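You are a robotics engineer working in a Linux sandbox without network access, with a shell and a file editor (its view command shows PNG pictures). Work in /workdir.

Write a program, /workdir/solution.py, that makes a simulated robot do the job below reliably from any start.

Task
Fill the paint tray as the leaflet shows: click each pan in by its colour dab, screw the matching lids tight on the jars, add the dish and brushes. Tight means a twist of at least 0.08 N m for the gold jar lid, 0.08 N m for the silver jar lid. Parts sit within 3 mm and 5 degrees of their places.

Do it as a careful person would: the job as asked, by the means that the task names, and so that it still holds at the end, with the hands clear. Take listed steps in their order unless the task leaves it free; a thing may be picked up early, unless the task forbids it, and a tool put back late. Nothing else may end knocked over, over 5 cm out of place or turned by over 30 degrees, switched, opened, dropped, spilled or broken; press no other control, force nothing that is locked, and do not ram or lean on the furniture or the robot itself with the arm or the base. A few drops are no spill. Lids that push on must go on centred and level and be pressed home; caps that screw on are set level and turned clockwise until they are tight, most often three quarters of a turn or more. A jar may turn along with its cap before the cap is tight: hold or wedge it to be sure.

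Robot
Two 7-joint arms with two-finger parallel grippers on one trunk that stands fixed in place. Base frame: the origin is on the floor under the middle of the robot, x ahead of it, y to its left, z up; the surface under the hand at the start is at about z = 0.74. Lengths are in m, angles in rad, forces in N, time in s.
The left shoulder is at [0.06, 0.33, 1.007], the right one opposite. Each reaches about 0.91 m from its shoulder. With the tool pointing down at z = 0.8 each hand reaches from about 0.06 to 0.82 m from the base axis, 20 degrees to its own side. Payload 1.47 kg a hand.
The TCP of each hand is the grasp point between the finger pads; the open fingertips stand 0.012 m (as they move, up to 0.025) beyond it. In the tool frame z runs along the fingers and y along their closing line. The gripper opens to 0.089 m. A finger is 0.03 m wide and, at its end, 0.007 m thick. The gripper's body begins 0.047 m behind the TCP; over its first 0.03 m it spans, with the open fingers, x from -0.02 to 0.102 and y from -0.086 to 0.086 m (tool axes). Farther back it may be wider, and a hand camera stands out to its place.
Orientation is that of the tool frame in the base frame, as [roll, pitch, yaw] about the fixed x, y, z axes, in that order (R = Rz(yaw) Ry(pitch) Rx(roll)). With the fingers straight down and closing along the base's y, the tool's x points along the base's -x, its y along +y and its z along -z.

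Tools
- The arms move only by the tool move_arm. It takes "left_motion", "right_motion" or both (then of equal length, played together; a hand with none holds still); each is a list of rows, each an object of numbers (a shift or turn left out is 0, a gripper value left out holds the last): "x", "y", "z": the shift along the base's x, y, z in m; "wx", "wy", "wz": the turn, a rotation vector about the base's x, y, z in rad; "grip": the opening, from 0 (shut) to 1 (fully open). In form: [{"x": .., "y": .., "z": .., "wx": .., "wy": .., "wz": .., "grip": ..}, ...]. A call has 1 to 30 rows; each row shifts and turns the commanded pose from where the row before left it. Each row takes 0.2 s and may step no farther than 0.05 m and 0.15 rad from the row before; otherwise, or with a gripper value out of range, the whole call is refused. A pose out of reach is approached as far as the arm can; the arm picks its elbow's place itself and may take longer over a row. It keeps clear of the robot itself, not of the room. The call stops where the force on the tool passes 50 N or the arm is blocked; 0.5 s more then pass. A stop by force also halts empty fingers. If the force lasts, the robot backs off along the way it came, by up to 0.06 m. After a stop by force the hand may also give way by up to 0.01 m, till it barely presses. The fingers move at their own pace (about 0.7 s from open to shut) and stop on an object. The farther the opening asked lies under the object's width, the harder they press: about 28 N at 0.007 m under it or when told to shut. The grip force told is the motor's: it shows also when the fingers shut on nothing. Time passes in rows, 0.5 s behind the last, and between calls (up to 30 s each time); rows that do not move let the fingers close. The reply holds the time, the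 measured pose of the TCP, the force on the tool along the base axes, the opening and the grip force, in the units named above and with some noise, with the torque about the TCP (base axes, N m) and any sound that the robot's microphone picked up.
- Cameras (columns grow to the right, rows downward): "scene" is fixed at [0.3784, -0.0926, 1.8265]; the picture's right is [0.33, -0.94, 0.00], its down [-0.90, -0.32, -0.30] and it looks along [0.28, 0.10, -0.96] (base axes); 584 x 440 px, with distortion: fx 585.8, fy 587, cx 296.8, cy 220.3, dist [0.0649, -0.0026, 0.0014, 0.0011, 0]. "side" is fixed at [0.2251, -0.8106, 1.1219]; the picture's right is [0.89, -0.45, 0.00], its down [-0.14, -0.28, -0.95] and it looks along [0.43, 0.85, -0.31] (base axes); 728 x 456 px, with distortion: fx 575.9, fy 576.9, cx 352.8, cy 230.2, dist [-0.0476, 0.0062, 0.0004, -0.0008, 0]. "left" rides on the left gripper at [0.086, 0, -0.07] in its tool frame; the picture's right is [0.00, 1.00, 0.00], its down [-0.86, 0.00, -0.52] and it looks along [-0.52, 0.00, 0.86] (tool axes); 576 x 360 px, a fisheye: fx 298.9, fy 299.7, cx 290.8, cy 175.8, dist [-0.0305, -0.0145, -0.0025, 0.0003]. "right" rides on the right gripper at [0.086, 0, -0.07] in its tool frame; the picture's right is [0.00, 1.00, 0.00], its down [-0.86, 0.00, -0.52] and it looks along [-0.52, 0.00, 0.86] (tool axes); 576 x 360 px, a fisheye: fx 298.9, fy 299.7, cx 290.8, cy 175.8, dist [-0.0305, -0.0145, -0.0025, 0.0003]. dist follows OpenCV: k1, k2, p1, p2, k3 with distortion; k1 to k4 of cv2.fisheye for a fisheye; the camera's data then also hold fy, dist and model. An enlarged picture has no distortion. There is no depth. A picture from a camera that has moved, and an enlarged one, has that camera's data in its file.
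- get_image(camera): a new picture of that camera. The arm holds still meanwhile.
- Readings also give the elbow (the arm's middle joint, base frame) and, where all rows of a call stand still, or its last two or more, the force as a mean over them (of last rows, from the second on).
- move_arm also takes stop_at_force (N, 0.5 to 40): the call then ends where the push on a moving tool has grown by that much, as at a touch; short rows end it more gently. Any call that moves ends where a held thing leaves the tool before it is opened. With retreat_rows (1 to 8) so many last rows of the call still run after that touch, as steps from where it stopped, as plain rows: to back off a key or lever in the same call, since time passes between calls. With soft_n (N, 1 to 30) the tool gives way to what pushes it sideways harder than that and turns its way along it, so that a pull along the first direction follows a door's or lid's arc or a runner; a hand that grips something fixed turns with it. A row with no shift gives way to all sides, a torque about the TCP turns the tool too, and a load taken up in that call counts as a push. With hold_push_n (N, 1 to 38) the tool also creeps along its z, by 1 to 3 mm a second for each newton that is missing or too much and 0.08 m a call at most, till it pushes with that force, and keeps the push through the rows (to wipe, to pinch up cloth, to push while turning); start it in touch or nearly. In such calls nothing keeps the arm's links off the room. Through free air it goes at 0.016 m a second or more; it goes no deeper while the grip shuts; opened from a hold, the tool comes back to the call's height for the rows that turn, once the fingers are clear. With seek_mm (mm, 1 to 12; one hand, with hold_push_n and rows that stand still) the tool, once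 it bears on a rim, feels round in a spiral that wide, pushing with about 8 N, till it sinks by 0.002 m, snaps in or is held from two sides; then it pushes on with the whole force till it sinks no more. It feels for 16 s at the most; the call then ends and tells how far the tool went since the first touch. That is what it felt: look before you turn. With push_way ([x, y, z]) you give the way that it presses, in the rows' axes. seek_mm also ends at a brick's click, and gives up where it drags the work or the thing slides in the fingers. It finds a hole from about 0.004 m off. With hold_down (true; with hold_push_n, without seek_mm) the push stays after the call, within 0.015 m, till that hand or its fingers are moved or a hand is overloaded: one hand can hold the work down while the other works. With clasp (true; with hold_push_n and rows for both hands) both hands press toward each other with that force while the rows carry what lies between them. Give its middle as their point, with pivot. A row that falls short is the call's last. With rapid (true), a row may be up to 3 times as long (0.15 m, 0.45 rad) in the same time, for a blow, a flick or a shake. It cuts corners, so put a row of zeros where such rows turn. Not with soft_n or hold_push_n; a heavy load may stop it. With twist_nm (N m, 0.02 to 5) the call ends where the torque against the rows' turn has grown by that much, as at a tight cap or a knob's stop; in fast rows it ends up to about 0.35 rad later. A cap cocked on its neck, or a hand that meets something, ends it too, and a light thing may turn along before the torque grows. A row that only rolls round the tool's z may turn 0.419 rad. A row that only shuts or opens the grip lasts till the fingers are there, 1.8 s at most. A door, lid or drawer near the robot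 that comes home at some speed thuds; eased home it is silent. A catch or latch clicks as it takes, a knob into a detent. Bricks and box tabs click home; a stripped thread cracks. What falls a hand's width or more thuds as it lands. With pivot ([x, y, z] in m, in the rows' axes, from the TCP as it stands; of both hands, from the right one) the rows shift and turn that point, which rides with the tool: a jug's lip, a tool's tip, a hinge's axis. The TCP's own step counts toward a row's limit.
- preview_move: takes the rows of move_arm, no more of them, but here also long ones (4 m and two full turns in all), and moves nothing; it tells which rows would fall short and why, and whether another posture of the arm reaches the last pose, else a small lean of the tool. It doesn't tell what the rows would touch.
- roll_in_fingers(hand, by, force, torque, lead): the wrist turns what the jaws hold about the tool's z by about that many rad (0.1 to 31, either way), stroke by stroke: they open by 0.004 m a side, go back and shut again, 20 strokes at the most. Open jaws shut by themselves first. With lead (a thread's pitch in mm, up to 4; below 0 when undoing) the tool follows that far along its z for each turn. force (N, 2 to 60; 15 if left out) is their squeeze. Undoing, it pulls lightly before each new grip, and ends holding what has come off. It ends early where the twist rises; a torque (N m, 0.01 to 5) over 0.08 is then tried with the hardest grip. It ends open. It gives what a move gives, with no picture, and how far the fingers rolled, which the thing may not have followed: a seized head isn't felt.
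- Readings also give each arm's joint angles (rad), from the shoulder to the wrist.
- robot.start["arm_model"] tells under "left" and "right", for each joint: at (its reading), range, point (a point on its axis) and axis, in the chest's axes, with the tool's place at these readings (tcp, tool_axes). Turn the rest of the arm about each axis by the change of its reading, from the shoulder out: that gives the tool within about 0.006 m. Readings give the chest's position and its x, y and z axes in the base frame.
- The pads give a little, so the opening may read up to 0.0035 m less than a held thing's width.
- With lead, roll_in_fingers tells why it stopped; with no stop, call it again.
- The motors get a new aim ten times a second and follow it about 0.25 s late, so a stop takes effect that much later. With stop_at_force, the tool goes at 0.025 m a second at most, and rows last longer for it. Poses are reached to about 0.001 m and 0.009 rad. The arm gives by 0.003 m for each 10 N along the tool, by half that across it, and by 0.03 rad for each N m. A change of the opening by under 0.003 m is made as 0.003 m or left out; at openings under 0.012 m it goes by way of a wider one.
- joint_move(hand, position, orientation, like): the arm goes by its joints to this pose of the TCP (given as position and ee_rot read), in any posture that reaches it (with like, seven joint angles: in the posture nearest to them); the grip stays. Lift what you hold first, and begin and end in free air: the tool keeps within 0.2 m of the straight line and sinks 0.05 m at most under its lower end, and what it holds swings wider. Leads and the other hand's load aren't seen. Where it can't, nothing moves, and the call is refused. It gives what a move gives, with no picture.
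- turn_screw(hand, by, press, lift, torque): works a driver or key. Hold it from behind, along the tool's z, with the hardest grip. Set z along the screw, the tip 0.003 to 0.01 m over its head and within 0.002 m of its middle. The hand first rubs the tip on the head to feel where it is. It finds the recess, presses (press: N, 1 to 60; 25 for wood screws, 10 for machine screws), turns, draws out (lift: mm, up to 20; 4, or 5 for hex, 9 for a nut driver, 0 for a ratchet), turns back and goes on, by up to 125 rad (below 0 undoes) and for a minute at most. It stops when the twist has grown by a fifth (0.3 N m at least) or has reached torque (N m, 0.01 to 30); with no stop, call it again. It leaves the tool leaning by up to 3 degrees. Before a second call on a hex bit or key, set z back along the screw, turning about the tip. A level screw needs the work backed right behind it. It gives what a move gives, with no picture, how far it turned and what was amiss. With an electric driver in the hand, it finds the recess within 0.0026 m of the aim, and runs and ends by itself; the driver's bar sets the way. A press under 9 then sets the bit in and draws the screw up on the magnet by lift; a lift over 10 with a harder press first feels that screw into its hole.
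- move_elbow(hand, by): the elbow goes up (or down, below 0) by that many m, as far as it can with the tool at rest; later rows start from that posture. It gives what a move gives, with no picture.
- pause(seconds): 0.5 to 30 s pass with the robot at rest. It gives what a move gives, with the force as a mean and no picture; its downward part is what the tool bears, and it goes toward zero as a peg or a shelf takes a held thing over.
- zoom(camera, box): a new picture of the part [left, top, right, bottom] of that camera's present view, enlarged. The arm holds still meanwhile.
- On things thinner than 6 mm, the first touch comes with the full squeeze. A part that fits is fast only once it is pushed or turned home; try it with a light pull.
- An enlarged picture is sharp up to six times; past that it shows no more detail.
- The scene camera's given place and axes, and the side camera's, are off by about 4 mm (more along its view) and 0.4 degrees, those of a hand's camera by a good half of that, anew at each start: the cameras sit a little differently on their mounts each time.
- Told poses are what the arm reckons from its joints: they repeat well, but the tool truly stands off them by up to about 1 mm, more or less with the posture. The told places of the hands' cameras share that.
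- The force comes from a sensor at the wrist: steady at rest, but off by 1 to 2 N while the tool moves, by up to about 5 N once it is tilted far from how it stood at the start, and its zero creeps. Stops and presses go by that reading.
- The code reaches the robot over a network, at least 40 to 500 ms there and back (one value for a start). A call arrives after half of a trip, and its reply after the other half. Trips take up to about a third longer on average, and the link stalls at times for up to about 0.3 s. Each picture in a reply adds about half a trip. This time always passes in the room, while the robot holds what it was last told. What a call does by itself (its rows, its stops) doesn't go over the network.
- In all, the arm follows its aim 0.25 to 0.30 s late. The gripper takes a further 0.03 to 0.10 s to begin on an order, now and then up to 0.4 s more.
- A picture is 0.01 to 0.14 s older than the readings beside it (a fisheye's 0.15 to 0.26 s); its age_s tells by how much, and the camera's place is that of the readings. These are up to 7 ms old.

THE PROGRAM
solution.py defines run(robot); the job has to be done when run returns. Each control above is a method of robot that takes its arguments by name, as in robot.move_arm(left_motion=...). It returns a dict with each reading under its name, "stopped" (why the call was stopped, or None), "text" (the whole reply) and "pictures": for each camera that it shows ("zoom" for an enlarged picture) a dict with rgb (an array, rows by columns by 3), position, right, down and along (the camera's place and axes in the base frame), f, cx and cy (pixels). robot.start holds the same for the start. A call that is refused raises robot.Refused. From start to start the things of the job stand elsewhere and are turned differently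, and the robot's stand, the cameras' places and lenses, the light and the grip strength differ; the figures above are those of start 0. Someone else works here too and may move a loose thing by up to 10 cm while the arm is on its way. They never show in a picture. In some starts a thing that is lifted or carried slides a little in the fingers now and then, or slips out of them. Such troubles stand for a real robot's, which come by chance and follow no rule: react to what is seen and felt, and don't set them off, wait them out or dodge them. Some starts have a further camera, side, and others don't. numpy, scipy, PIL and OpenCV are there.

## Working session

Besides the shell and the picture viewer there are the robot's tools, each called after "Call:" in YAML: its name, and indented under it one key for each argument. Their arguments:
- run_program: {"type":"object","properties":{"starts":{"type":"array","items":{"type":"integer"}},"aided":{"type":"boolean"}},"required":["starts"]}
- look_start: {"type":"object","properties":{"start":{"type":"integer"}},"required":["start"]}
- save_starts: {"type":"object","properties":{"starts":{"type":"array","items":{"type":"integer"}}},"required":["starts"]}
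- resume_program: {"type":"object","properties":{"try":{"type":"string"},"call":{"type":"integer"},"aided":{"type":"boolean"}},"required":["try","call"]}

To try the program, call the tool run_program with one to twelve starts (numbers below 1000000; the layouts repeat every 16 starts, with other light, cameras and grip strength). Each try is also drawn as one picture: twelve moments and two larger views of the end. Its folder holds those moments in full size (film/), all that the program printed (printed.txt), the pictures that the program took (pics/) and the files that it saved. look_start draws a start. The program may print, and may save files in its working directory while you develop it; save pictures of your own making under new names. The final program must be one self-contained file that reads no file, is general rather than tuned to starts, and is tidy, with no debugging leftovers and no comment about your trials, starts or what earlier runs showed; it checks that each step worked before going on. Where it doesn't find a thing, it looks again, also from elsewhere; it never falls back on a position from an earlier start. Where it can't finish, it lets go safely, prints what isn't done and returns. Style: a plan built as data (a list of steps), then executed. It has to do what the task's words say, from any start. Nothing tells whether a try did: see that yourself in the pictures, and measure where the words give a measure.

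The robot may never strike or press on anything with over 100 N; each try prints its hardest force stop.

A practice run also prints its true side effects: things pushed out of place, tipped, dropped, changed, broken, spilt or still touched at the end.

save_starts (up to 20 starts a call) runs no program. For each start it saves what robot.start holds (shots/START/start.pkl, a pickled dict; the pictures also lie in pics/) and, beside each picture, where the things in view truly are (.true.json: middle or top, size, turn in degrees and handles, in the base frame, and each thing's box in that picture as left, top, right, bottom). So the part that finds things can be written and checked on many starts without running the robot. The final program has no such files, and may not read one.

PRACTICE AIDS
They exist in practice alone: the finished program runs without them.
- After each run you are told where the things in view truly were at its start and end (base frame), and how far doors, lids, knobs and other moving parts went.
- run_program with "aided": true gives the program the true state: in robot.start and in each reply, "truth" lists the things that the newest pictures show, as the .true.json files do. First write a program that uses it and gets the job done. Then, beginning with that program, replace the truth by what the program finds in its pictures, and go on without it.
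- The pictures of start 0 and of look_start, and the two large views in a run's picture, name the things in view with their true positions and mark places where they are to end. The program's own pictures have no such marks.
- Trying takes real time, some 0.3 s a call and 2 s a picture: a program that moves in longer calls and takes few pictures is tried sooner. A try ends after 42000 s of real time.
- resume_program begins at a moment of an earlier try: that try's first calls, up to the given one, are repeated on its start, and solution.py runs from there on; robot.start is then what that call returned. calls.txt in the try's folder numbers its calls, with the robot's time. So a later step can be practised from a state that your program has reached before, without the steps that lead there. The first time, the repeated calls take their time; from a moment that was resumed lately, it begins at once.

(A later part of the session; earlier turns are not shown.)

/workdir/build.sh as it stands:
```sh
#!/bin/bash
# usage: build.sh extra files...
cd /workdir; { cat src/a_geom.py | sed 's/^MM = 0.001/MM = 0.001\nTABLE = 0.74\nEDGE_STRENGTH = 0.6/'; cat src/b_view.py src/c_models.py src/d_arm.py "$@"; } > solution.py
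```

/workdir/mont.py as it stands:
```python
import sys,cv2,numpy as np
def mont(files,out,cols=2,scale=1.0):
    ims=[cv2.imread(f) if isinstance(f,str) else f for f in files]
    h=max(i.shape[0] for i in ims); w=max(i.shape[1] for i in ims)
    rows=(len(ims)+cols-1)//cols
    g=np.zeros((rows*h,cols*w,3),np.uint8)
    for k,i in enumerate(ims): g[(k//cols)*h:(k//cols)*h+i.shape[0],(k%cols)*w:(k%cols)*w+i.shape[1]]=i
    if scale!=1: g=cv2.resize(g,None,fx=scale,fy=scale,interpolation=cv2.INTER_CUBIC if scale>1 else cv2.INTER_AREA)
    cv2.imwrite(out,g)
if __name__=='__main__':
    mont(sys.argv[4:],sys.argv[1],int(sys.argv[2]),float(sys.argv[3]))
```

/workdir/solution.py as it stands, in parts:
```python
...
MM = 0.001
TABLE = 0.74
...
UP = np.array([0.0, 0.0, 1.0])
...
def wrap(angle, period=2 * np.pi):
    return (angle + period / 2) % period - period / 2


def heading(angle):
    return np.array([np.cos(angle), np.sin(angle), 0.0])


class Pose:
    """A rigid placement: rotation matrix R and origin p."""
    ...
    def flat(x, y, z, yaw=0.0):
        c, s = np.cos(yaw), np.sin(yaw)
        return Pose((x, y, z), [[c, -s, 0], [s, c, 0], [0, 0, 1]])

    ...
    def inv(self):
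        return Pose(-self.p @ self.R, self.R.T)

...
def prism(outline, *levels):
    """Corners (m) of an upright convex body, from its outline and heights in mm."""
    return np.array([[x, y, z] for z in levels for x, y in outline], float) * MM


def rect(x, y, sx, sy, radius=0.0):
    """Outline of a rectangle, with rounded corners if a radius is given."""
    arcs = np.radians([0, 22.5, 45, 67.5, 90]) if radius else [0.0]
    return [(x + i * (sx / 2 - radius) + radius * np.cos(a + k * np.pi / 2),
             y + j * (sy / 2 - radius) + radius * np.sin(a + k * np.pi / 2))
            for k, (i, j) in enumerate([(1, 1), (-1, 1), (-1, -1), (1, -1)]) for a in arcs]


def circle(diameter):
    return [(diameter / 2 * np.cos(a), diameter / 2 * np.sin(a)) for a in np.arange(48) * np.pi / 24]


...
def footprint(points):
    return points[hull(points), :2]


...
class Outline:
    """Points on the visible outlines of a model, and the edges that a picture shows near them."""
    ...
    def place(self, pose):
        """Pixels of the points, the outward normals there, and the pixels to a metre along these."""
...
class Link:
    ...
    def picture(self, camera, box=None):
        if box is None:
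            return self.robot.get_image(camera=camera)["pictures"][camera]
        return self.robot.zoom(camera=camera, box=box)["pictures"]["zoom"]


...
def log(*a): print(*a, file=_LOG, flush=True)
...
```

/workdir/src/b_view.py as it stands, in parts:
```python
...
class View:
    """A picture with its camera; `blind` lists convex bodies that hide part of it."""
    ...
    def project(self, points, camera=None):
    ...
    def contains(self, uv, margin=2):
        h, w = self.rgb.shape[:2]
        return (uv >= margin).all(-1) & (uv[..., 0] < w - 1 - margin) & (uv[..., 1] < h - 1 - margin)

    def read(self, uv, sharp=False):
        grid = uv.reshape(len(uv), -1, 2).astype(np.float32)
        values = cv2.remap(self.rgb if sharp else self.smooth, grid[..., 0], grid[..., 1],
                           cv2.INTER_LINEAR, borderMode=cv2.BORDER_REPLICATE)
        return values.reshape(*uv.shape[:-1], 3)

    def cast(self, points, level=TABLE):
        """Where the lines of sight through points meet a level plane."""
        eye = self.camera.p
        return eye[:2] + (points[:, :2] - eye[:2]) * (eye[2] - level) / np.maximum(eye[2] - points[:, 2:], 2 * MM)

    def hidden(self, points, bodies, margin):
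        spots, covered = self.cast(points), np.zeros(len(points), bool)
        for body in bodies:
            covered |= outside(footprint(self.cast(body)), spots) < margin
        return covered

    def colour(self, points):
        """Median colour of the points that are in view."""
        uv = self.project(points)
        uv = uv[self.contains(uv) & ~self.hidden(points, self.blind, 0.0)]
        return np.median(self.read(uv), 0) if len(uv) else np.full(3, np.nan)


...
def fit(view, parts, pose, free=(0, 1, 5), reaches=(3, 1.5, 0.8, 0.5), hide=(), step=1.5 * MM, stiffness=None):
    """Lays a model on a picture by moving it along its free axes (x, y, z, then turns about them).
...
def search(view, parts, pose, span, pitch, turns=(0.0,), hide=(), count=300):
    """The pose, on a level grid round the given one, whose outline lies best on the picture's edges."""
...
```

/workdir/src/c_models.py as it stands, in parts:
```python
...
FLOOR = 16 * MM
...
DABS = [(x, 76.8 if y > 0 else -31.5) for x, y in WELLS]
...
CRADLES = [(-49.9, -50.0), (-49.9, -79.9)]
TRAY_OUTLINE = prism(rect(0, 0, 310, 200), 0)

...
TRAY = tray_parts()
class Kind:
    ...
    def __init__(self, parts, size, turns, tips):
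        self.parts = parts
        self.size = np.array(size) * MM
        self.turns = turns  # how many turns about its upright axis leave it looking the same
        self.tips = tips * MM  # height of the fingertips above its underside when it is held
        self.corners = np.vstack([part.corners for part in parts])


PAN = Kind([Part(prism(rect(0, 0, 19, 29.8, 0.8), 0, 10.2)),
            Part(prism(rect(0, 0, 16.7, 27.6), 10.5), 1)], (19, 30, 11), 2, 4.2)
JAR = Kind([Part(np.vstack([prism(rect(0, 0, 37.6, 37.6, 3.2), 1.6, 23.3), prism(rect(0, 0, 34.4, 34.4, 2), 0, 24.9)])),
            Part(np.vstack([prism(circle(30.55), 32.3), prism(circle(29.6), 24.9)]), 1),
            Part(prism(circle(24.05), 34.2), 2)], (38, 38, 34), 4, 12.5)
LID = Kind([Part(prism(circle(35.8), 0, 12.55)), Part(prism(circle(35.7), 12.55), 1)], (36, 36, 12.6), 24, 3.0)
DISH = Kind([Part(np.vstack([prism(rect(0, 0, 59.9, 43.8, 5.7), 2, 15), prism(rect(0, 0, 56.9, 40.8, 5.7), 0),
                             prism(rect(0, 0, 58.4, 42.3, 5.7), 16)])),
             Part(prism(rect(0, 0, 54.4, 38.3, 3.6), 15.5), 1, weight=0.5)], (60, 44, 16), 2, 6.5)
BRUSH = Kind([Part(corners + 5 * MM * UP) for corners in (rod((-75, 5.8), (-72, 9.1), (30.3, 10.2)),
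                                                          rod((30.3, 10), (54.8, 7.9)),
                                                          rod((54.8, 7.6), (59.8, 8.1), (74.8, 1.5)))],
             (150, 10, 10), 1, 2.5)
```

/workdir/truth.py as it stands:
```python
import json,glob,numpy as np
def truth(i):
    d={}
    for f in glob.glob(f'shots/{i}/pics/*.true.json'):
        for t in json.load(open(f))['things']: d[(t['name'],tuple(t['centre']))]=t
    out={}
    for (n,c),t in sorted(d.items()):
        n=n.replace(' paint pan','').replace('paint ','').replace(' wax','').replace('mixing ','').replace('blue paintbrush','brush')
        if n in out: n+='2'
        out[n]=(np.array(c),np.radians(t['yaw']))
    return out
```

View /workdir/v/a.png

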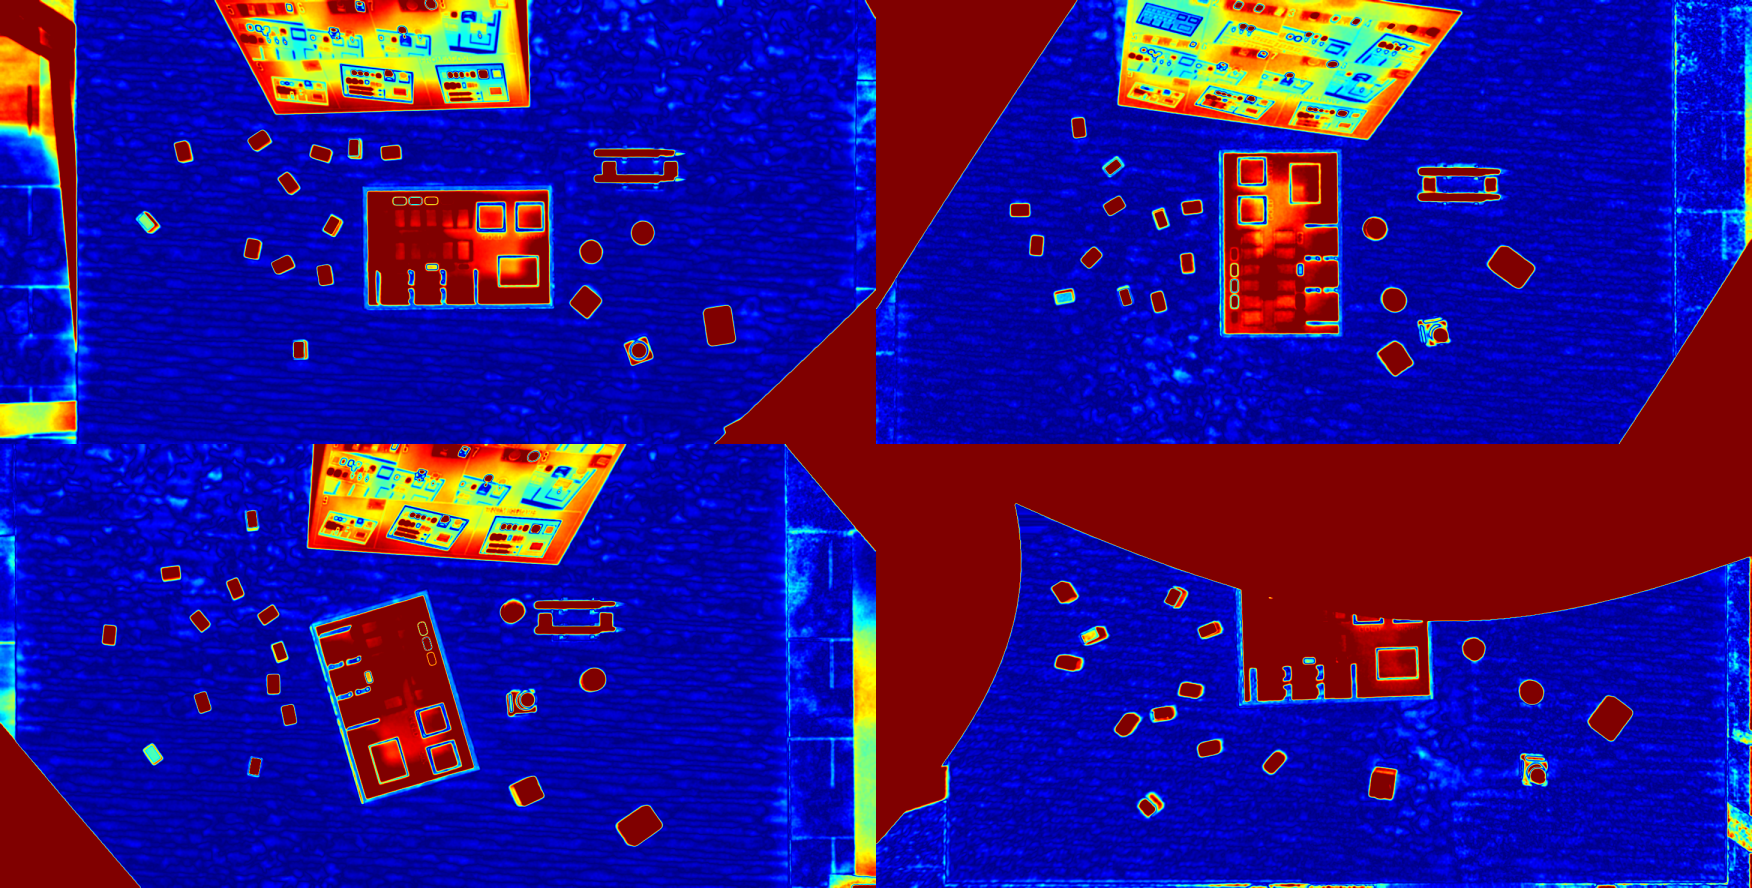

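```bash
cd /workdir && cat > src/e_survey.py <<'E'
# ---------------------------------------------------------------- the survey

AREA = (0.26, 1.02, -0.78, 0.68)  # the part of the table that is surveyed: x from, to, y from, to


def level_grid(level, pitch=MM):
    """Points of the surveyed area, laid out as seen from above with x up."""
    y, x = np.meshgrid(np.arange(AREA[3], AREA[2], -pitch), np.arange(AREA[1], AREA[0], -pitch))
    return np.dstack([x, y, np.full_like(x, level)])


def overview(link, camera, tiles, mount=Pose()):
    """Joins enlarged pictures into one view of the table, straight down at a millimetre a pixel."""
    whole, points = View(link.picture(camera), mount), level_grid(TABLE)
    uv = whole.project(points)
    seen = whole.contains(uv)
    rgb = whole.read(uv, sharp=True) * seen[..., None]
    low, high = uv[seen].min(0), uv[seen].max(0)
    counts = np.maximum(1, np.round((high - low) / np.sqrt(np.prod(high - low) / tiles))).astype(int)
    for cell in np.ndindex(*counts):
        first, last = low + (high - low) / counts * cell, low + (high - low) / counts * (np.array(cell) + 1)
        inside = seen & (uv >= first).all(2) & (uv <= last).all(2)
        if inside.mean() > 0.01:
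            tile = View(link.picture(camera, [int(v) for v in (*(first - 2), *(last + 3))]), mount)
            sharp = tile.read(tile.project(points), sharp=True)[inside]
            rgb[inside] = sharp * np.median((rgb[inside] + 1) / (sharp + 1), 0)
    eye = whole.camera.p
    return View(dict(rgb=rgb, position=eye, right=(0, -1, 0), down=(-1, 0, 0), along=(0, 0, -1),
                     f=(eye[2] - TABLE) / MM, cx=(AREA[3] - eye[1]) / MM, cy=(AREA[1] - eye[0]) / MM))


def tint(rgb):
    """Colour without its brightness, and the brightness, both logarithmic."""
    level = np.log(np.asarray(rgb) + 12)
    return level - level.mean(-1, keepdims=True), level.mean(-1, keepdims=True)


def colour_gap(a, b):
    (hue_a, light_a), (hue_b, light_b) = tint(a), tint(b)
    return np.sqrt(((hue_a - hue_b) ** 2).sum(-1) + 0.3 * ((light_a - light_b) ** 2).sum(-1))


def foreground(view):
    """Where an overview does not show bare table."""
    seen = ndimage.minimum_filter(view.rgb.max(2), 9) > 0
    hue, light = tint(view.smooth)
    looks = np.dstack([hue, 0.15 * light])
    wood = np.median(looks[seen], 0)
    bare = (seen & (np.linalg.norm(hue - wood[:3], axis=2) < 0.16)).astype(np.float32)
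    total, weight = (cv2.blur(cv2.blur(m, (61, 61)), (61, 61)) for m in (looks * bare[..., None], bare))
    local = (total + 1e-3 * wood) / (weight[..., None] + 1e-3)
    mask = (seen & (np.linalg.norm(looks - local, axis=2) > 0.11)).astype(np.uint8)
    return cv2.morphologyEx(mask, cv2.MORPH_CLOSE, np.ones((4, 4), np.uint8))


def silhouette(view, bodies, margin=0):
    """Mask of the pixels that convex bodies cover, grown by a margin in pixels."""
    mask = np.zeros(view.rgb.shape[:2], np.uint8)
    for body in bodies:
        ring = cv2.convexHull(view.project(body).round().astype(np.int32))
        cv2.fillConvexPoly(mask, ring, 1)
        if margin:
            cv2.polylines(mask, [ring], True, 1, 2 * margin)
    return mask


def find_tray(view):
    """The tray's pose, by its pattern of light floor and dark walls, and how well it fits."""
    pitch = 3 * MM
    pattern = np.ones((200, 310), np.float32)
    for part in TRAY:
        cv2.fillConvexPoly(pattern, cv2.convexHull((part.corners[:, :2] / MM * [1, -1] + [155, 100]).astype(np.int32)), 0)
    pattern = cv2.resize(pattern, (103, 67), interpolation=cv2.INTER_AREA)
    points = level_grid(TABLE + FLOOR, pitch)
    blue = cv2.GaussianBlur(view.read(view.project(points))[..., 2], (0, 0), 0.7)
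    size, best = int(np.hypot(*blue.shape)), (-1.0, None)
    for degrees in range(0, 360, 3):
        turn = cv2.getRotationMatrix2D((blue.shape[1] / 2, blue.shape[0] / 2), -degrees, 1)
        turn[:, 2] += (size - np.array(blue.shape[::-1])) / 2
        scores = cv2.matchTemplate(cv2.warpAffine(blue, turn, (size, size)), pattern - pattern.mean(), cv2.TM_CCORR)
        _, score, _, (u, v) = cv2.minMaxLoc(scores)
        if score > best[0]:
            u, v = cv2.invertAffineTransform(turn) @ [u + 51, v + 33, 1]
            best = (score, Pose.flat(*(points[0, 0] - pitch * np.array([v, u, 0])), np.radians(degrees - 90)))
    return fit(view, TRAY, best[1], reaches=(4, 2, 1))


def find_brushes(view):
    """Poses of the brushes, found by their long blue handles."""
    hue = tint(view.smooth)[0]
    labels, _ = ndimage.label(hue[..., 2] - hue[..., 0] > 0.25)
    found = []
    for k, window in enumerate(ndimage.find_objects(labels)):
        spots = level_grid(TABLE)[window][labels[window] == k + 1] if np.hypot(*labels[window].shape) > 70 else []
        if len(spots) < 300:
            continue
        middle = view.lift(spots.mean(0), TABLE + BRUSH_REST + 5 * MM) - 5 * MM * UP
        spread, axes = np.linalg.eigh(np.cov(spots[:, :2].T))
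        if spread[0] < (6 * MM) ** 2:
            yaw = np.arctan2(axes[1, 1], axes[0, 1])
            ways = [Pose.flat(*(middle + 22 * MM * heading(a)), a) for a in (yaw, yaw + np.pi)]
            ways = [search(view.crop(way.p, 110), BRUSH.parts, way, 5 * MM, MM) for way in ways]
            pose, support = fit(view, BRUSH.parts, max(ways, key=lambda way: way[1])[0], reaches=(2, 1))
            if support > 0.4:
                found.append(pose)
    return found


def explain(view, mask, spot, kinds, level=TABLE):
    """The kind and pose of the part that best accounts for the foreground round a spot, and a score."""
    near, best = view.crop(spot, 75), (0.0, None, None)
    corner = np.round([view.data["cy"] - near.data["cy"], view.data["cx"] - near.data["cx"]]).astype(int)
    patch = mask[corner[0]:, corner[1]:][:near.rgb.shape[0], :near.rgb.shape[1]]
    for kind in kinds:
        guess = Pose(view.lift(spot, level + kind.size[2] / 2) - kind.size[2] / 2 * UP)
        turns = np.arange(0, 2 * np.pi / kind.turns - 0.01, np.radians(15))
        pose = search(near, kind.parts, guess, 9 * MM, 1.5 * MM, turns, count=60)[0]
        pose, support = fit(near, kind.parts, pose, kind.free, (2.5, 1.5, 1), step=MM)
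        bodies = [pose(part.corners) for part in kind.parts]
        inner = silhouette(near, bodies) > 0
        ring = silhouette(near, bodies, 6) > silhouette(near, bodies, 2)
        if inner.any() and ring.any():
            best = max(best, (support * patch[inner].mean() * (1 - patch[ring].mean()), kind, pose), key=lambda b: b[0])
    return best


def find_parts(view, tray):
    """The loose parts on the table as (kind, pose), and the outlines of large things that stand there."""
    mask = foreground(view) * (1 - silhouette(view, [tray(TRAY_BODY)], 3))
    found = [(BRUSH, pose) for pose in find_brushes(view)]
    mask *= 1 - silhouette(view, [pose(BRUSH.corners) for _, pose in found], 3)
    labels, _ = ndimage.label(ndimage.binary_opening(mask, iterations=3))
    points, large = level_grid(TABLE), []
    for k in np.flatnonzero(np.bincount(labels.ravel()) > 12000)[1:]:
        large.append(footprint(points[labels == k]))
        mask[labels == k] = 0
    mask = ndimage.binary_fill_holes(mask).astype(np.uint8)
    todo = mask.copy()
    for _ in range(40):
        depth = cv2.distanceTransform(np.pad(todo, 1), cv2.DIST_L2, 5)[1:-1, 1:-1]
        row, column = np.unravel_index(cv2.GaussianBlur(depth, (0, 0), 3).argmax(), depth.shape)
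        if depth[row, column] < 4.5:
            break
        kinds = [kind for kind in (PAN, LID, JAR, DISH) if 0.4 < depth[row, column] * 2 * MM / kind.size[:2].min() < 2]
        score, kind, pose = explain(view, mask, points[row, column], kinds)
        cv2.circle(todo, (int(column), int(row)), int(depth[row, column] * 1.5), 0, -1)
        if score > 0.25:
            found.append((kind, pose, score))
            todo *= 1 - silhouette(view, [pose(kind.corners)], 3)
    return found, large
E
python - <<'E'
s=open('/workdir/src/b_view.py').read()
s=s.replace('''    def hidden(self''','''    def lift(self, spot, level):
        """The point at a level on the line of sight through a spot."""
        return np.r_[self.cast(spot[None], level)[0], level]

    def crop(self, point, radius):
        """The part of the picture within so many pixels of a point."""
        u, v = np.clip(self.project(point).astype(int) - radius, 0, np.array(self.rgb.shape[1::-1]) - 2 * radius)
        data = dict(self.data, rgb=self.rgb[v:v + 2 * radius, u:u + 2 * radius],
                    cx=self.data["cx"] - u, cy=self.data["cy"] - v)
        return View(data, self.told.inv() * self.camera, self.blind)

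    def hidden(self''')
open('/workdir/src/b_view.py','w').write(s)
s=open('/workdir/src/c_models.py').read()
s=s.replace("TRAY_OUTLINE = prism(rect(0, 0, 310, 200), 0)","TRAY_BODY = prism(rect(0, 0, 310, 200), -16, 8)\nBRUSH_REST = 11 * MM")
s=s.replace("        self.corners = np.vstack([part","        self.free = (0, 1) if turns > 4 else (0, 1, 5)\n        self.corners = np.vstack([part")
open('/workdir/src/c_models.py','w').write(s)
E
cat > t2.py <<'E'
import pickle,time,sys,os
os.system('./build.sh src/e_survey.py; cp solution.py sol_dev.py')
from sol_dev import *
from truth import truth
from mont import mont
N={PAN:'pan',JAR:'jar',LID:'lid',DISH:'dish',BRUSH:'brush'}
for s in (17,18,19,22,26,28):
  for cam in sys.argv[1:]:
    o=pickle.load(open(f'runs/015_start{s}/over.pkl','rb'))[cam]; v=View(o); T=truth(s%16)
    t=time.time(); tray,sup=find_tray(v); t1=time.time(); found,large=find_parts(v,tray); t2=time.time()
    off=tray.p-T['tray'][0]
    print(s,cam,'tray',np.round(off[:2]*1000,1),round(np.degrees(wrap(tray.yaw-T['tray'][1])),1),round(sup,2),'t',round(t1-t,1),round(t2-t1,1),'large',len(large))
    for k in N:
        print('   ',N[k],' '.join('%s%.0f'%('%.2f/'%f[2] if len(f)>2 else '',min(np.hypot(*(f[1].p-off-c)[:2]) for c,_ in T.values())*1000) for f in found if f[0] is k))
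    pans=[f for f in found if f[0] is PAN]
    pc=np.array([v.colour(f[1](prism([(x,y) for x in (-5,-2,2,5) for y in (-10,-5,0,5,10)],10.5))) for f in pans])
    dc=np.array([v.colour(tray(prism([(x+a,y+b) for a in (-6,-3,0,3,6) for b in (-2,0,2)],0))) for x,y in DABS])
    C=np.nan_to_num(colour_gap(dc[:,None],pc[None]),nan=9); i,j=linear_sum_assignment(C); C2=C.copy(); C2[i,j]=9
    print('    match',np.round(C[i,j],2),'\n    next ',np.round(C2.min(1)[i],2))
E
python t2.py scene
```

```text
Traceback (most recent call last):
  File "/workdir/t2.py", line 10, in <module>
    t=time.time(); tray,sup=find_tray(v); t1=time.time(); found,large=find_parts(v,tray); t2=time.time()
                                                                      ~~~~~~~~~~^^^^^^^^
  File "/workdir/sol_dev.py", line 684, in find_parts
    large.append(footprint(points[labels == k]))
                           ~~~~~~^^^^^^^^^^^^^
IndexError: boolean index did not match indexed array along axis 0; size of axis is 760 but size of corresponding boolean axis is 740
```

```bash
cd /workdir && sed -i 's/AREA = (0.26, 1.02,/AREA = (0.26, 1.0,/' src/e_survey.py && python t2.py scene
```

```text
17 scene tray [8.5 4.4] -0.5 0.92 t 0.6 2.3 large 2
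    pan 0.69/1 0.80/58 0.61/2 0.59/1 0.69/0 0.45/1 0.60/1 0.64/1 0.56/2 0.48/1 0.63/57 0.80/2 0.32/53
    jar 0.82/0 0.84/1
    lid 0.79/88 0.79/85
    dish 0.35/356 0.77/0
    brush 1 1
    match [0.02 0.62 0.21 0.11 0.01 0.05 0.03 0.02 0.1  0.06 0.02 0.03] 
    next  [0.25 1.08 0.43 0.63 0.37 0.61 0.64 0.64 0.67 0.51 0.02 0.51]
18 scene tray [-5.4 -3.2] 0.1 0.91 t 0.6 2.2 large 2
    pan 0.46/2 0.52/3 0.36/300 0.61/2 0.42/2 0.49/62 0.61/2 0.37/2 0.58/1 0.55/1 0.72/102 0.60/2 0.63/1 0.28/53 0.27/289
    jar 0.86/1 0.64/0
    lid 0.83/124 0.88/103
    dish 0.48/2
    brush 1 1
    match [0.01 0.4  0.16 0.18 0.01 0.13 0.12 0.13 0.1  0.08 0.06 0.06] 
    next  [0.14 0.89 0.45 0.65 0.32 0.63 0.62 0.67 0.65 0.51 0.21 0.53]
19 scene tray [11.2 -2.2] -0.5 0.86 t 0.6 2.1 large 2
    pan 0.41/0 0.58/1 0.47/71 0.64/1 0.54/1 0.81/2 0.68/1 0.76/2 0.72/97 0.60/1 0.63/2 0.37/54 0.30/54 0.65/1
    jar 0.94/1 0.68/1
    lid 0.79/56 0.81/86
    dish 0.77/1
    brush 1 1
    match [0.01 0.05 0.13 0.13 0.03 0.11 0.04 0.04 0.05 0.05 0.03 0.08] 
    next  [0.26 0.6  0.45 0.59 0.36 0.6  0.6  0.61 0.63 0.5  0.06 0.55]
22 scene tray [-14.6  -2.5] -0.7 0.88 t 0.6 2.5 large 1
    pan 0.63/3 0.72/3 0.55/3 0.61/3 0.58/56 0.54/87 0.52/2 0.53/3 0.45/81 0.57/1 0.28/49 0.54/3 0.61/2 0.64/1
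    jar 0.83/1 0.66/2
    lid 0.87/81 0.87/154
    dish 0.76/3
    brush 2 2
    match [0.03 0.12 0.05 0.06 0.02 0.13 0.02 0.06 0.06 0.08 0.02 0.13] 
    next  [0.31 0.41 0.34 0.48 0.35 0.47 0.48 0.53 0.49 0.36 0.19 0.22]
26 scene tray [1.7 1.5] 0.2 0.89 t 0.6 2.6 large 2
    pan 0.66/2 0.74/67 0.46/1 0.80/2 0.77/1 0.64/1 0.50/0 0.60/1 0.62/62 0.49/1 0.58/2 0.26/54 0.62/1 0.31/183 0.28/196 0.29/215 0.28/220 0.33/226 0.34/236 0.29/253 0.29/279 0.29/270 0.32/244 0.30/260
    jar 0.97/1 0.80/2
    lid 0.79/114 0.84/61
    dish 0.89/1
    brush 2 2
    match [0.01 0.12 0.13 0.15 0.01 0.09 0.02 0.01 0.06 0.01 0.02 0.1 ] 
    next  [0.28 0.61 0.43 0.63 0.35 0.6  0.62 0.62 0.61 0.13 0.05 0.4 ]
28 scene tray [-4.3  8.4] 0.5 0.85 t 0.6 2.7 large 2
    pan 0.70/3 0.74/2 0.40/4 0.50/63 0.89/79 0.70/2 0.68/3 0.41/2 0.60/2 0.53/4 0.32/56 0.57/2 0.59/4
    jar 0.86/3 0.82/2
    lid 0.89/82 0.83/111
    dish 0.43/6 0.31/215
    brush 3 2
    match [0.02 0.92 0.27 0.2  0.05 0.08 0.14 0.2  0.1  0.12 0.02 0.07] 
    next  [0.3  1.24 0.37 0.65 0.37 0.59 0.62 0.73 0.67 0.49 0.08 0.45]
```

```bash
cd /workdir && cat > t3.py <<'E'
import pickle,time,sys,os
os.system('./build.sh src/e_survey.py; cp solution.py sol_dev.py')
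from sol_dev import *
from mont import mont
rows=[]
for s in (18,28,26):
    o=pickle.load(open(f'runs/015_start{s}/over.pkl','rb'))['scene']; v=View(o)
    tray,sup=find_tray(v); found,large=find_parts(v,tray); m=foreground(v)
    for f in sorted([f for f in found if len(f)>2 ],key=lambda f:f[2])[(0 if s!=26 else 10):][:8]:
        u,w=np.clip(v.project(f[1].p).astype(int),42,[1400,690]); im=cv2.resize(o['rgb'][w-40:w+40,u-40:u+40,::-1],None,fx=3,fy=3,interpolation=cv2.INTER_CUBIC)
        mm=cv2.resize(m[w-40:w+40,u-40:u+40],None,fx=3,fy=3); im[(mm>0)&(cv2.erode(mm,np.ones((3,3)))==0)]=(255,0,0)
        ol=Outline(v,f[0].parts,f[1])
        for p in (ol.place(f[1])[0]-[u-40,w-40]+0.5)*3: cv2.circle(im,tuple(int(a) for a in p),0,(0,255,0),-1)
        cv2.putText(im,'%.2f'%f[2],(3,15),0,0.5,(255,255,255)); rows.append(im)
mont(rows,'v/a.png',8,0.9)
E
python t3.py
```

```text
(no output)
```

View /workdir/v/a.png

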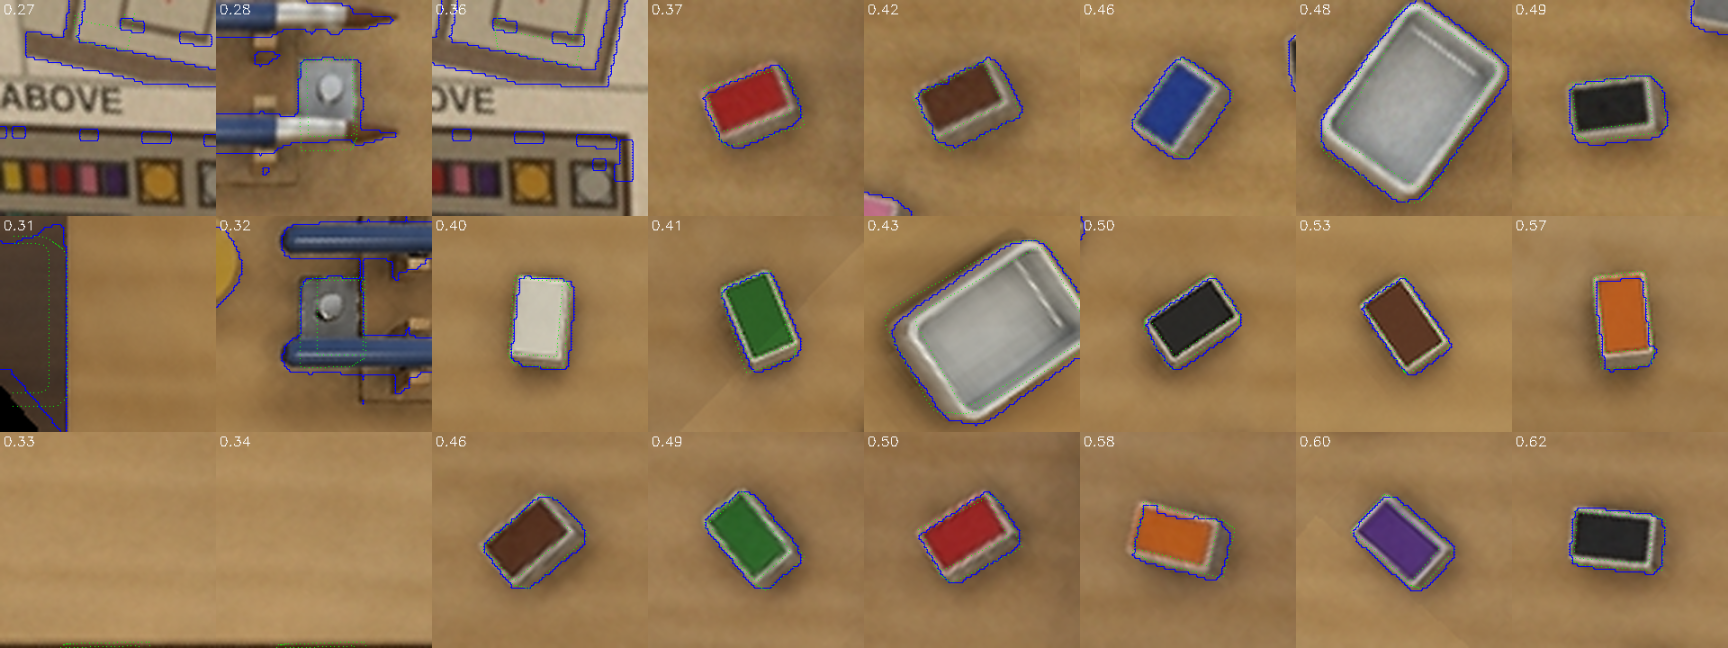

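```bash
cd /workdir && cat > t4.py <<'E'
import pickle
from sol_dev import *
for s in (17,18,19,22,26,28):
    o=pickle.load(open(f'runs/015_start{s}/over.pkl','rb'))['scene']; v=View(o)
    tray,sup=find_tray(v); found,large=find_parts(v,tray)
    for L in large:
        if L[:,0].min()<0.7: continue
        P=cv2.approxPolyDP((L*1000).astype(np.float32),5,True)[:,0]/1000
        e=np.roll(P,-1,0)-P; k=np.argmin(e[:,1]); a,b=P[k],P[(k+1)%len(P)]
        back=np.array([-(b-a)[1],(b-a)[0]]); back/=np.linalg.norm(back); E=v.camera.p; H=E[2]-TABLE
        out=[]
        for C,D in ((a,P[k-1]-a),(b,P[(k+2)%len(P)]-b)):
            g=(C-E[:2])/H; t=-(g[0]*D[1]-g[1]*D[0])/(back[0]*D[1]-back[1]*D[0]); out.append((round(np.degrees(np.arctan(t))),np.round(g,2),round(np.linalg.norm(D),2)))
        print(s,a,b,round(np.linalg.norm(b-a),3),out)
E
python t4.py; python -c "
import pickle,numpy as np
for i in range(16):
    s=pickle.load(open(f'shots/{i}/start.pkl','rb')); print(i,[(k,p['rgb'].shape[:2],round(p['f']),round(p['cx']),round(p['cy'])) for k,p in s['pictures'].items() if k!='side'], s['chest position'])
print([ (np.round(r,2)) for r in s['arm_model']['left']['range']])"
```

```text
17 [0.809 0.219] [ 0.824 -0.203] 0.422 [(29, array([0.42, 0.51]), np.float32(0.21)), (-78, array([0.43, 0.12]), np.float32(0.18))]
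18 [0.881 0.175] [ 0.864 -0.236] 0.411 [(28, array([0.55, 0.41]), np.float32(0.12)), (-30, array([0.53, 0.03]), np.float32(0.01))]
19 [0.83  0.125] [ 0.834 -0.296] 0.421 [(27, array([0.44, 0.36]), np.float32(0.18)), (45, array([ 0.44, -0.03]), np.float32(0.17))]
22 [0.827 0.276] [ 0.767 -0.14 ] 0.42 [(34, array([0.08, 0.01]), np.float32(0.17)), (31, array([ 0.03, -0.38]), np.float32(0.26))]
26 [0.832 0.218] [ 0.883 -0.199] 0.42 [(30, array([0.37, 0.4 ]), np.float32(0.18)), (-87, array([0.41, 0.1 ]), np.float32(0.12))]
28 [0.829 0.167] [ 0.798 -0.249] 0.417 [(89, array([ 0.44, -0.14]), np.float32(0.17)), (30, array([ 0.41, -0.52]), np.float32(0.23))]
0 [('scene', (440, 584), 586, 297, 220), ('right', (360, 576), 299, 291, 176), ('left', (360, 576), 299, 291, 176)] [0.0, 0.0001, 1.007]
1 [('scene', (440, 584), 528, 297, 220), ('right', (360, 576), 299, 291, 176), ('left', (360, 576), 299, 291, 176)] [0.0001, 0.0001, 1.0069]
2 [('scene', (440, 584), 464, 297, 220), ('right', (360, 576), 299, 291, 176), ('left', (360, 576), 299, 291, 176)] [0.0001, 0.0, 1.0071]
3 [('scene', (440, 584), 554, 297, 220), ('right', (360, 576), 299, 291, 176), ('left', (360, 576), 299, 291, 176)] [-0.0002, -0.0002, 1.0071]
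4 [('scene', (440, 584), 497, 297, 220), ('right', (360, 576), 299, 291, 176), ('left', (360, 576), 299, 291, 176)] [0.0, 0.0, 1.0069]
5 [('scene', (440, 584), 544, 297, 220), ('right', (360, 576), 299, 291, 176), ('left', (360, 576), 299, 291, 176)] [-0.0002, -0.0001, 1.0069]
6 [('scene', (440, 584), 392, 297, 220), ('right', (360, 576), 299, 291, 176), ('left', (360, 576), 299, 291, 176)] [0.0001, 0.0002, 1.007]
7 [('scene', (440, 584), 501, 297, 220), ('right', (360, 576), 299, 291, 176), ('left', (360, 576), 299, 291, 176)] [-0.0, 0.0, 1.007]
8 [('scene', (440, 584), 547, 297, 220), ('right', (360, 576), 299, 291, 176), ('left', (360, 576), 299, 291, 176)] [0.0, 0.0002, 1.0069]
9 [('scene', (440, 584), 521, 297, 220), ('right', (360, 576), 299, 291, 176), ('left', (360, 576), 299, 291, 176)] [-0.0, 0.0001, 1.0069]
10 [('scene', (440, 584), 424, 297, 220), ('right', (360, 576), 299, 291, 176), ('left', (360, 576), 299, 291, 176)] [-0.0, 0.0001, 1.0069]
11 [('scene', (440, 584), 482, 297, 220), ('right', (360, 576), 299, 291, 176), ('left', (360, 576), 299, 291, 176)] [0.0001, -0.0001, 1.0068]
12 [('scene', (440, 584), 478, 297, 220), ('right', (360, 576), 299, 291, 176), ('left', (360, 576), 299, 291, 176)] [-0.0001, -0.0, 1.0071]
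13 [('scene', (440, 584), 543, 297, 220), ('right', (360, 576), 299, 291, 176), ('left', (360, 576), 299, 291, 176)] [0.0001, 0.0001, 1.007]
14 [('scene', (440, 584), 586, 297, 220), ('right', (360, 576), 299, 291, 176), ('left', (360, 576), 299, 291, 176)] [0.0002, -0.0001, 1.0071]
15 [('scene', (440, 584), 421, 297, 220), ('right', (360, 576), 299, 291, 176), ('left', (360, 576), 299, 291, 176)] [0.0001, -0.0001, 1.0073]
[array([-3.05,  3.05]), array([-2.02,  2.06]), array([-3.05,  3.05]), array([-0.05,  3.16]), array([-3.05,  3.05]), array([-1.66,  3.11]), array([-3.05,  3.05])]
```

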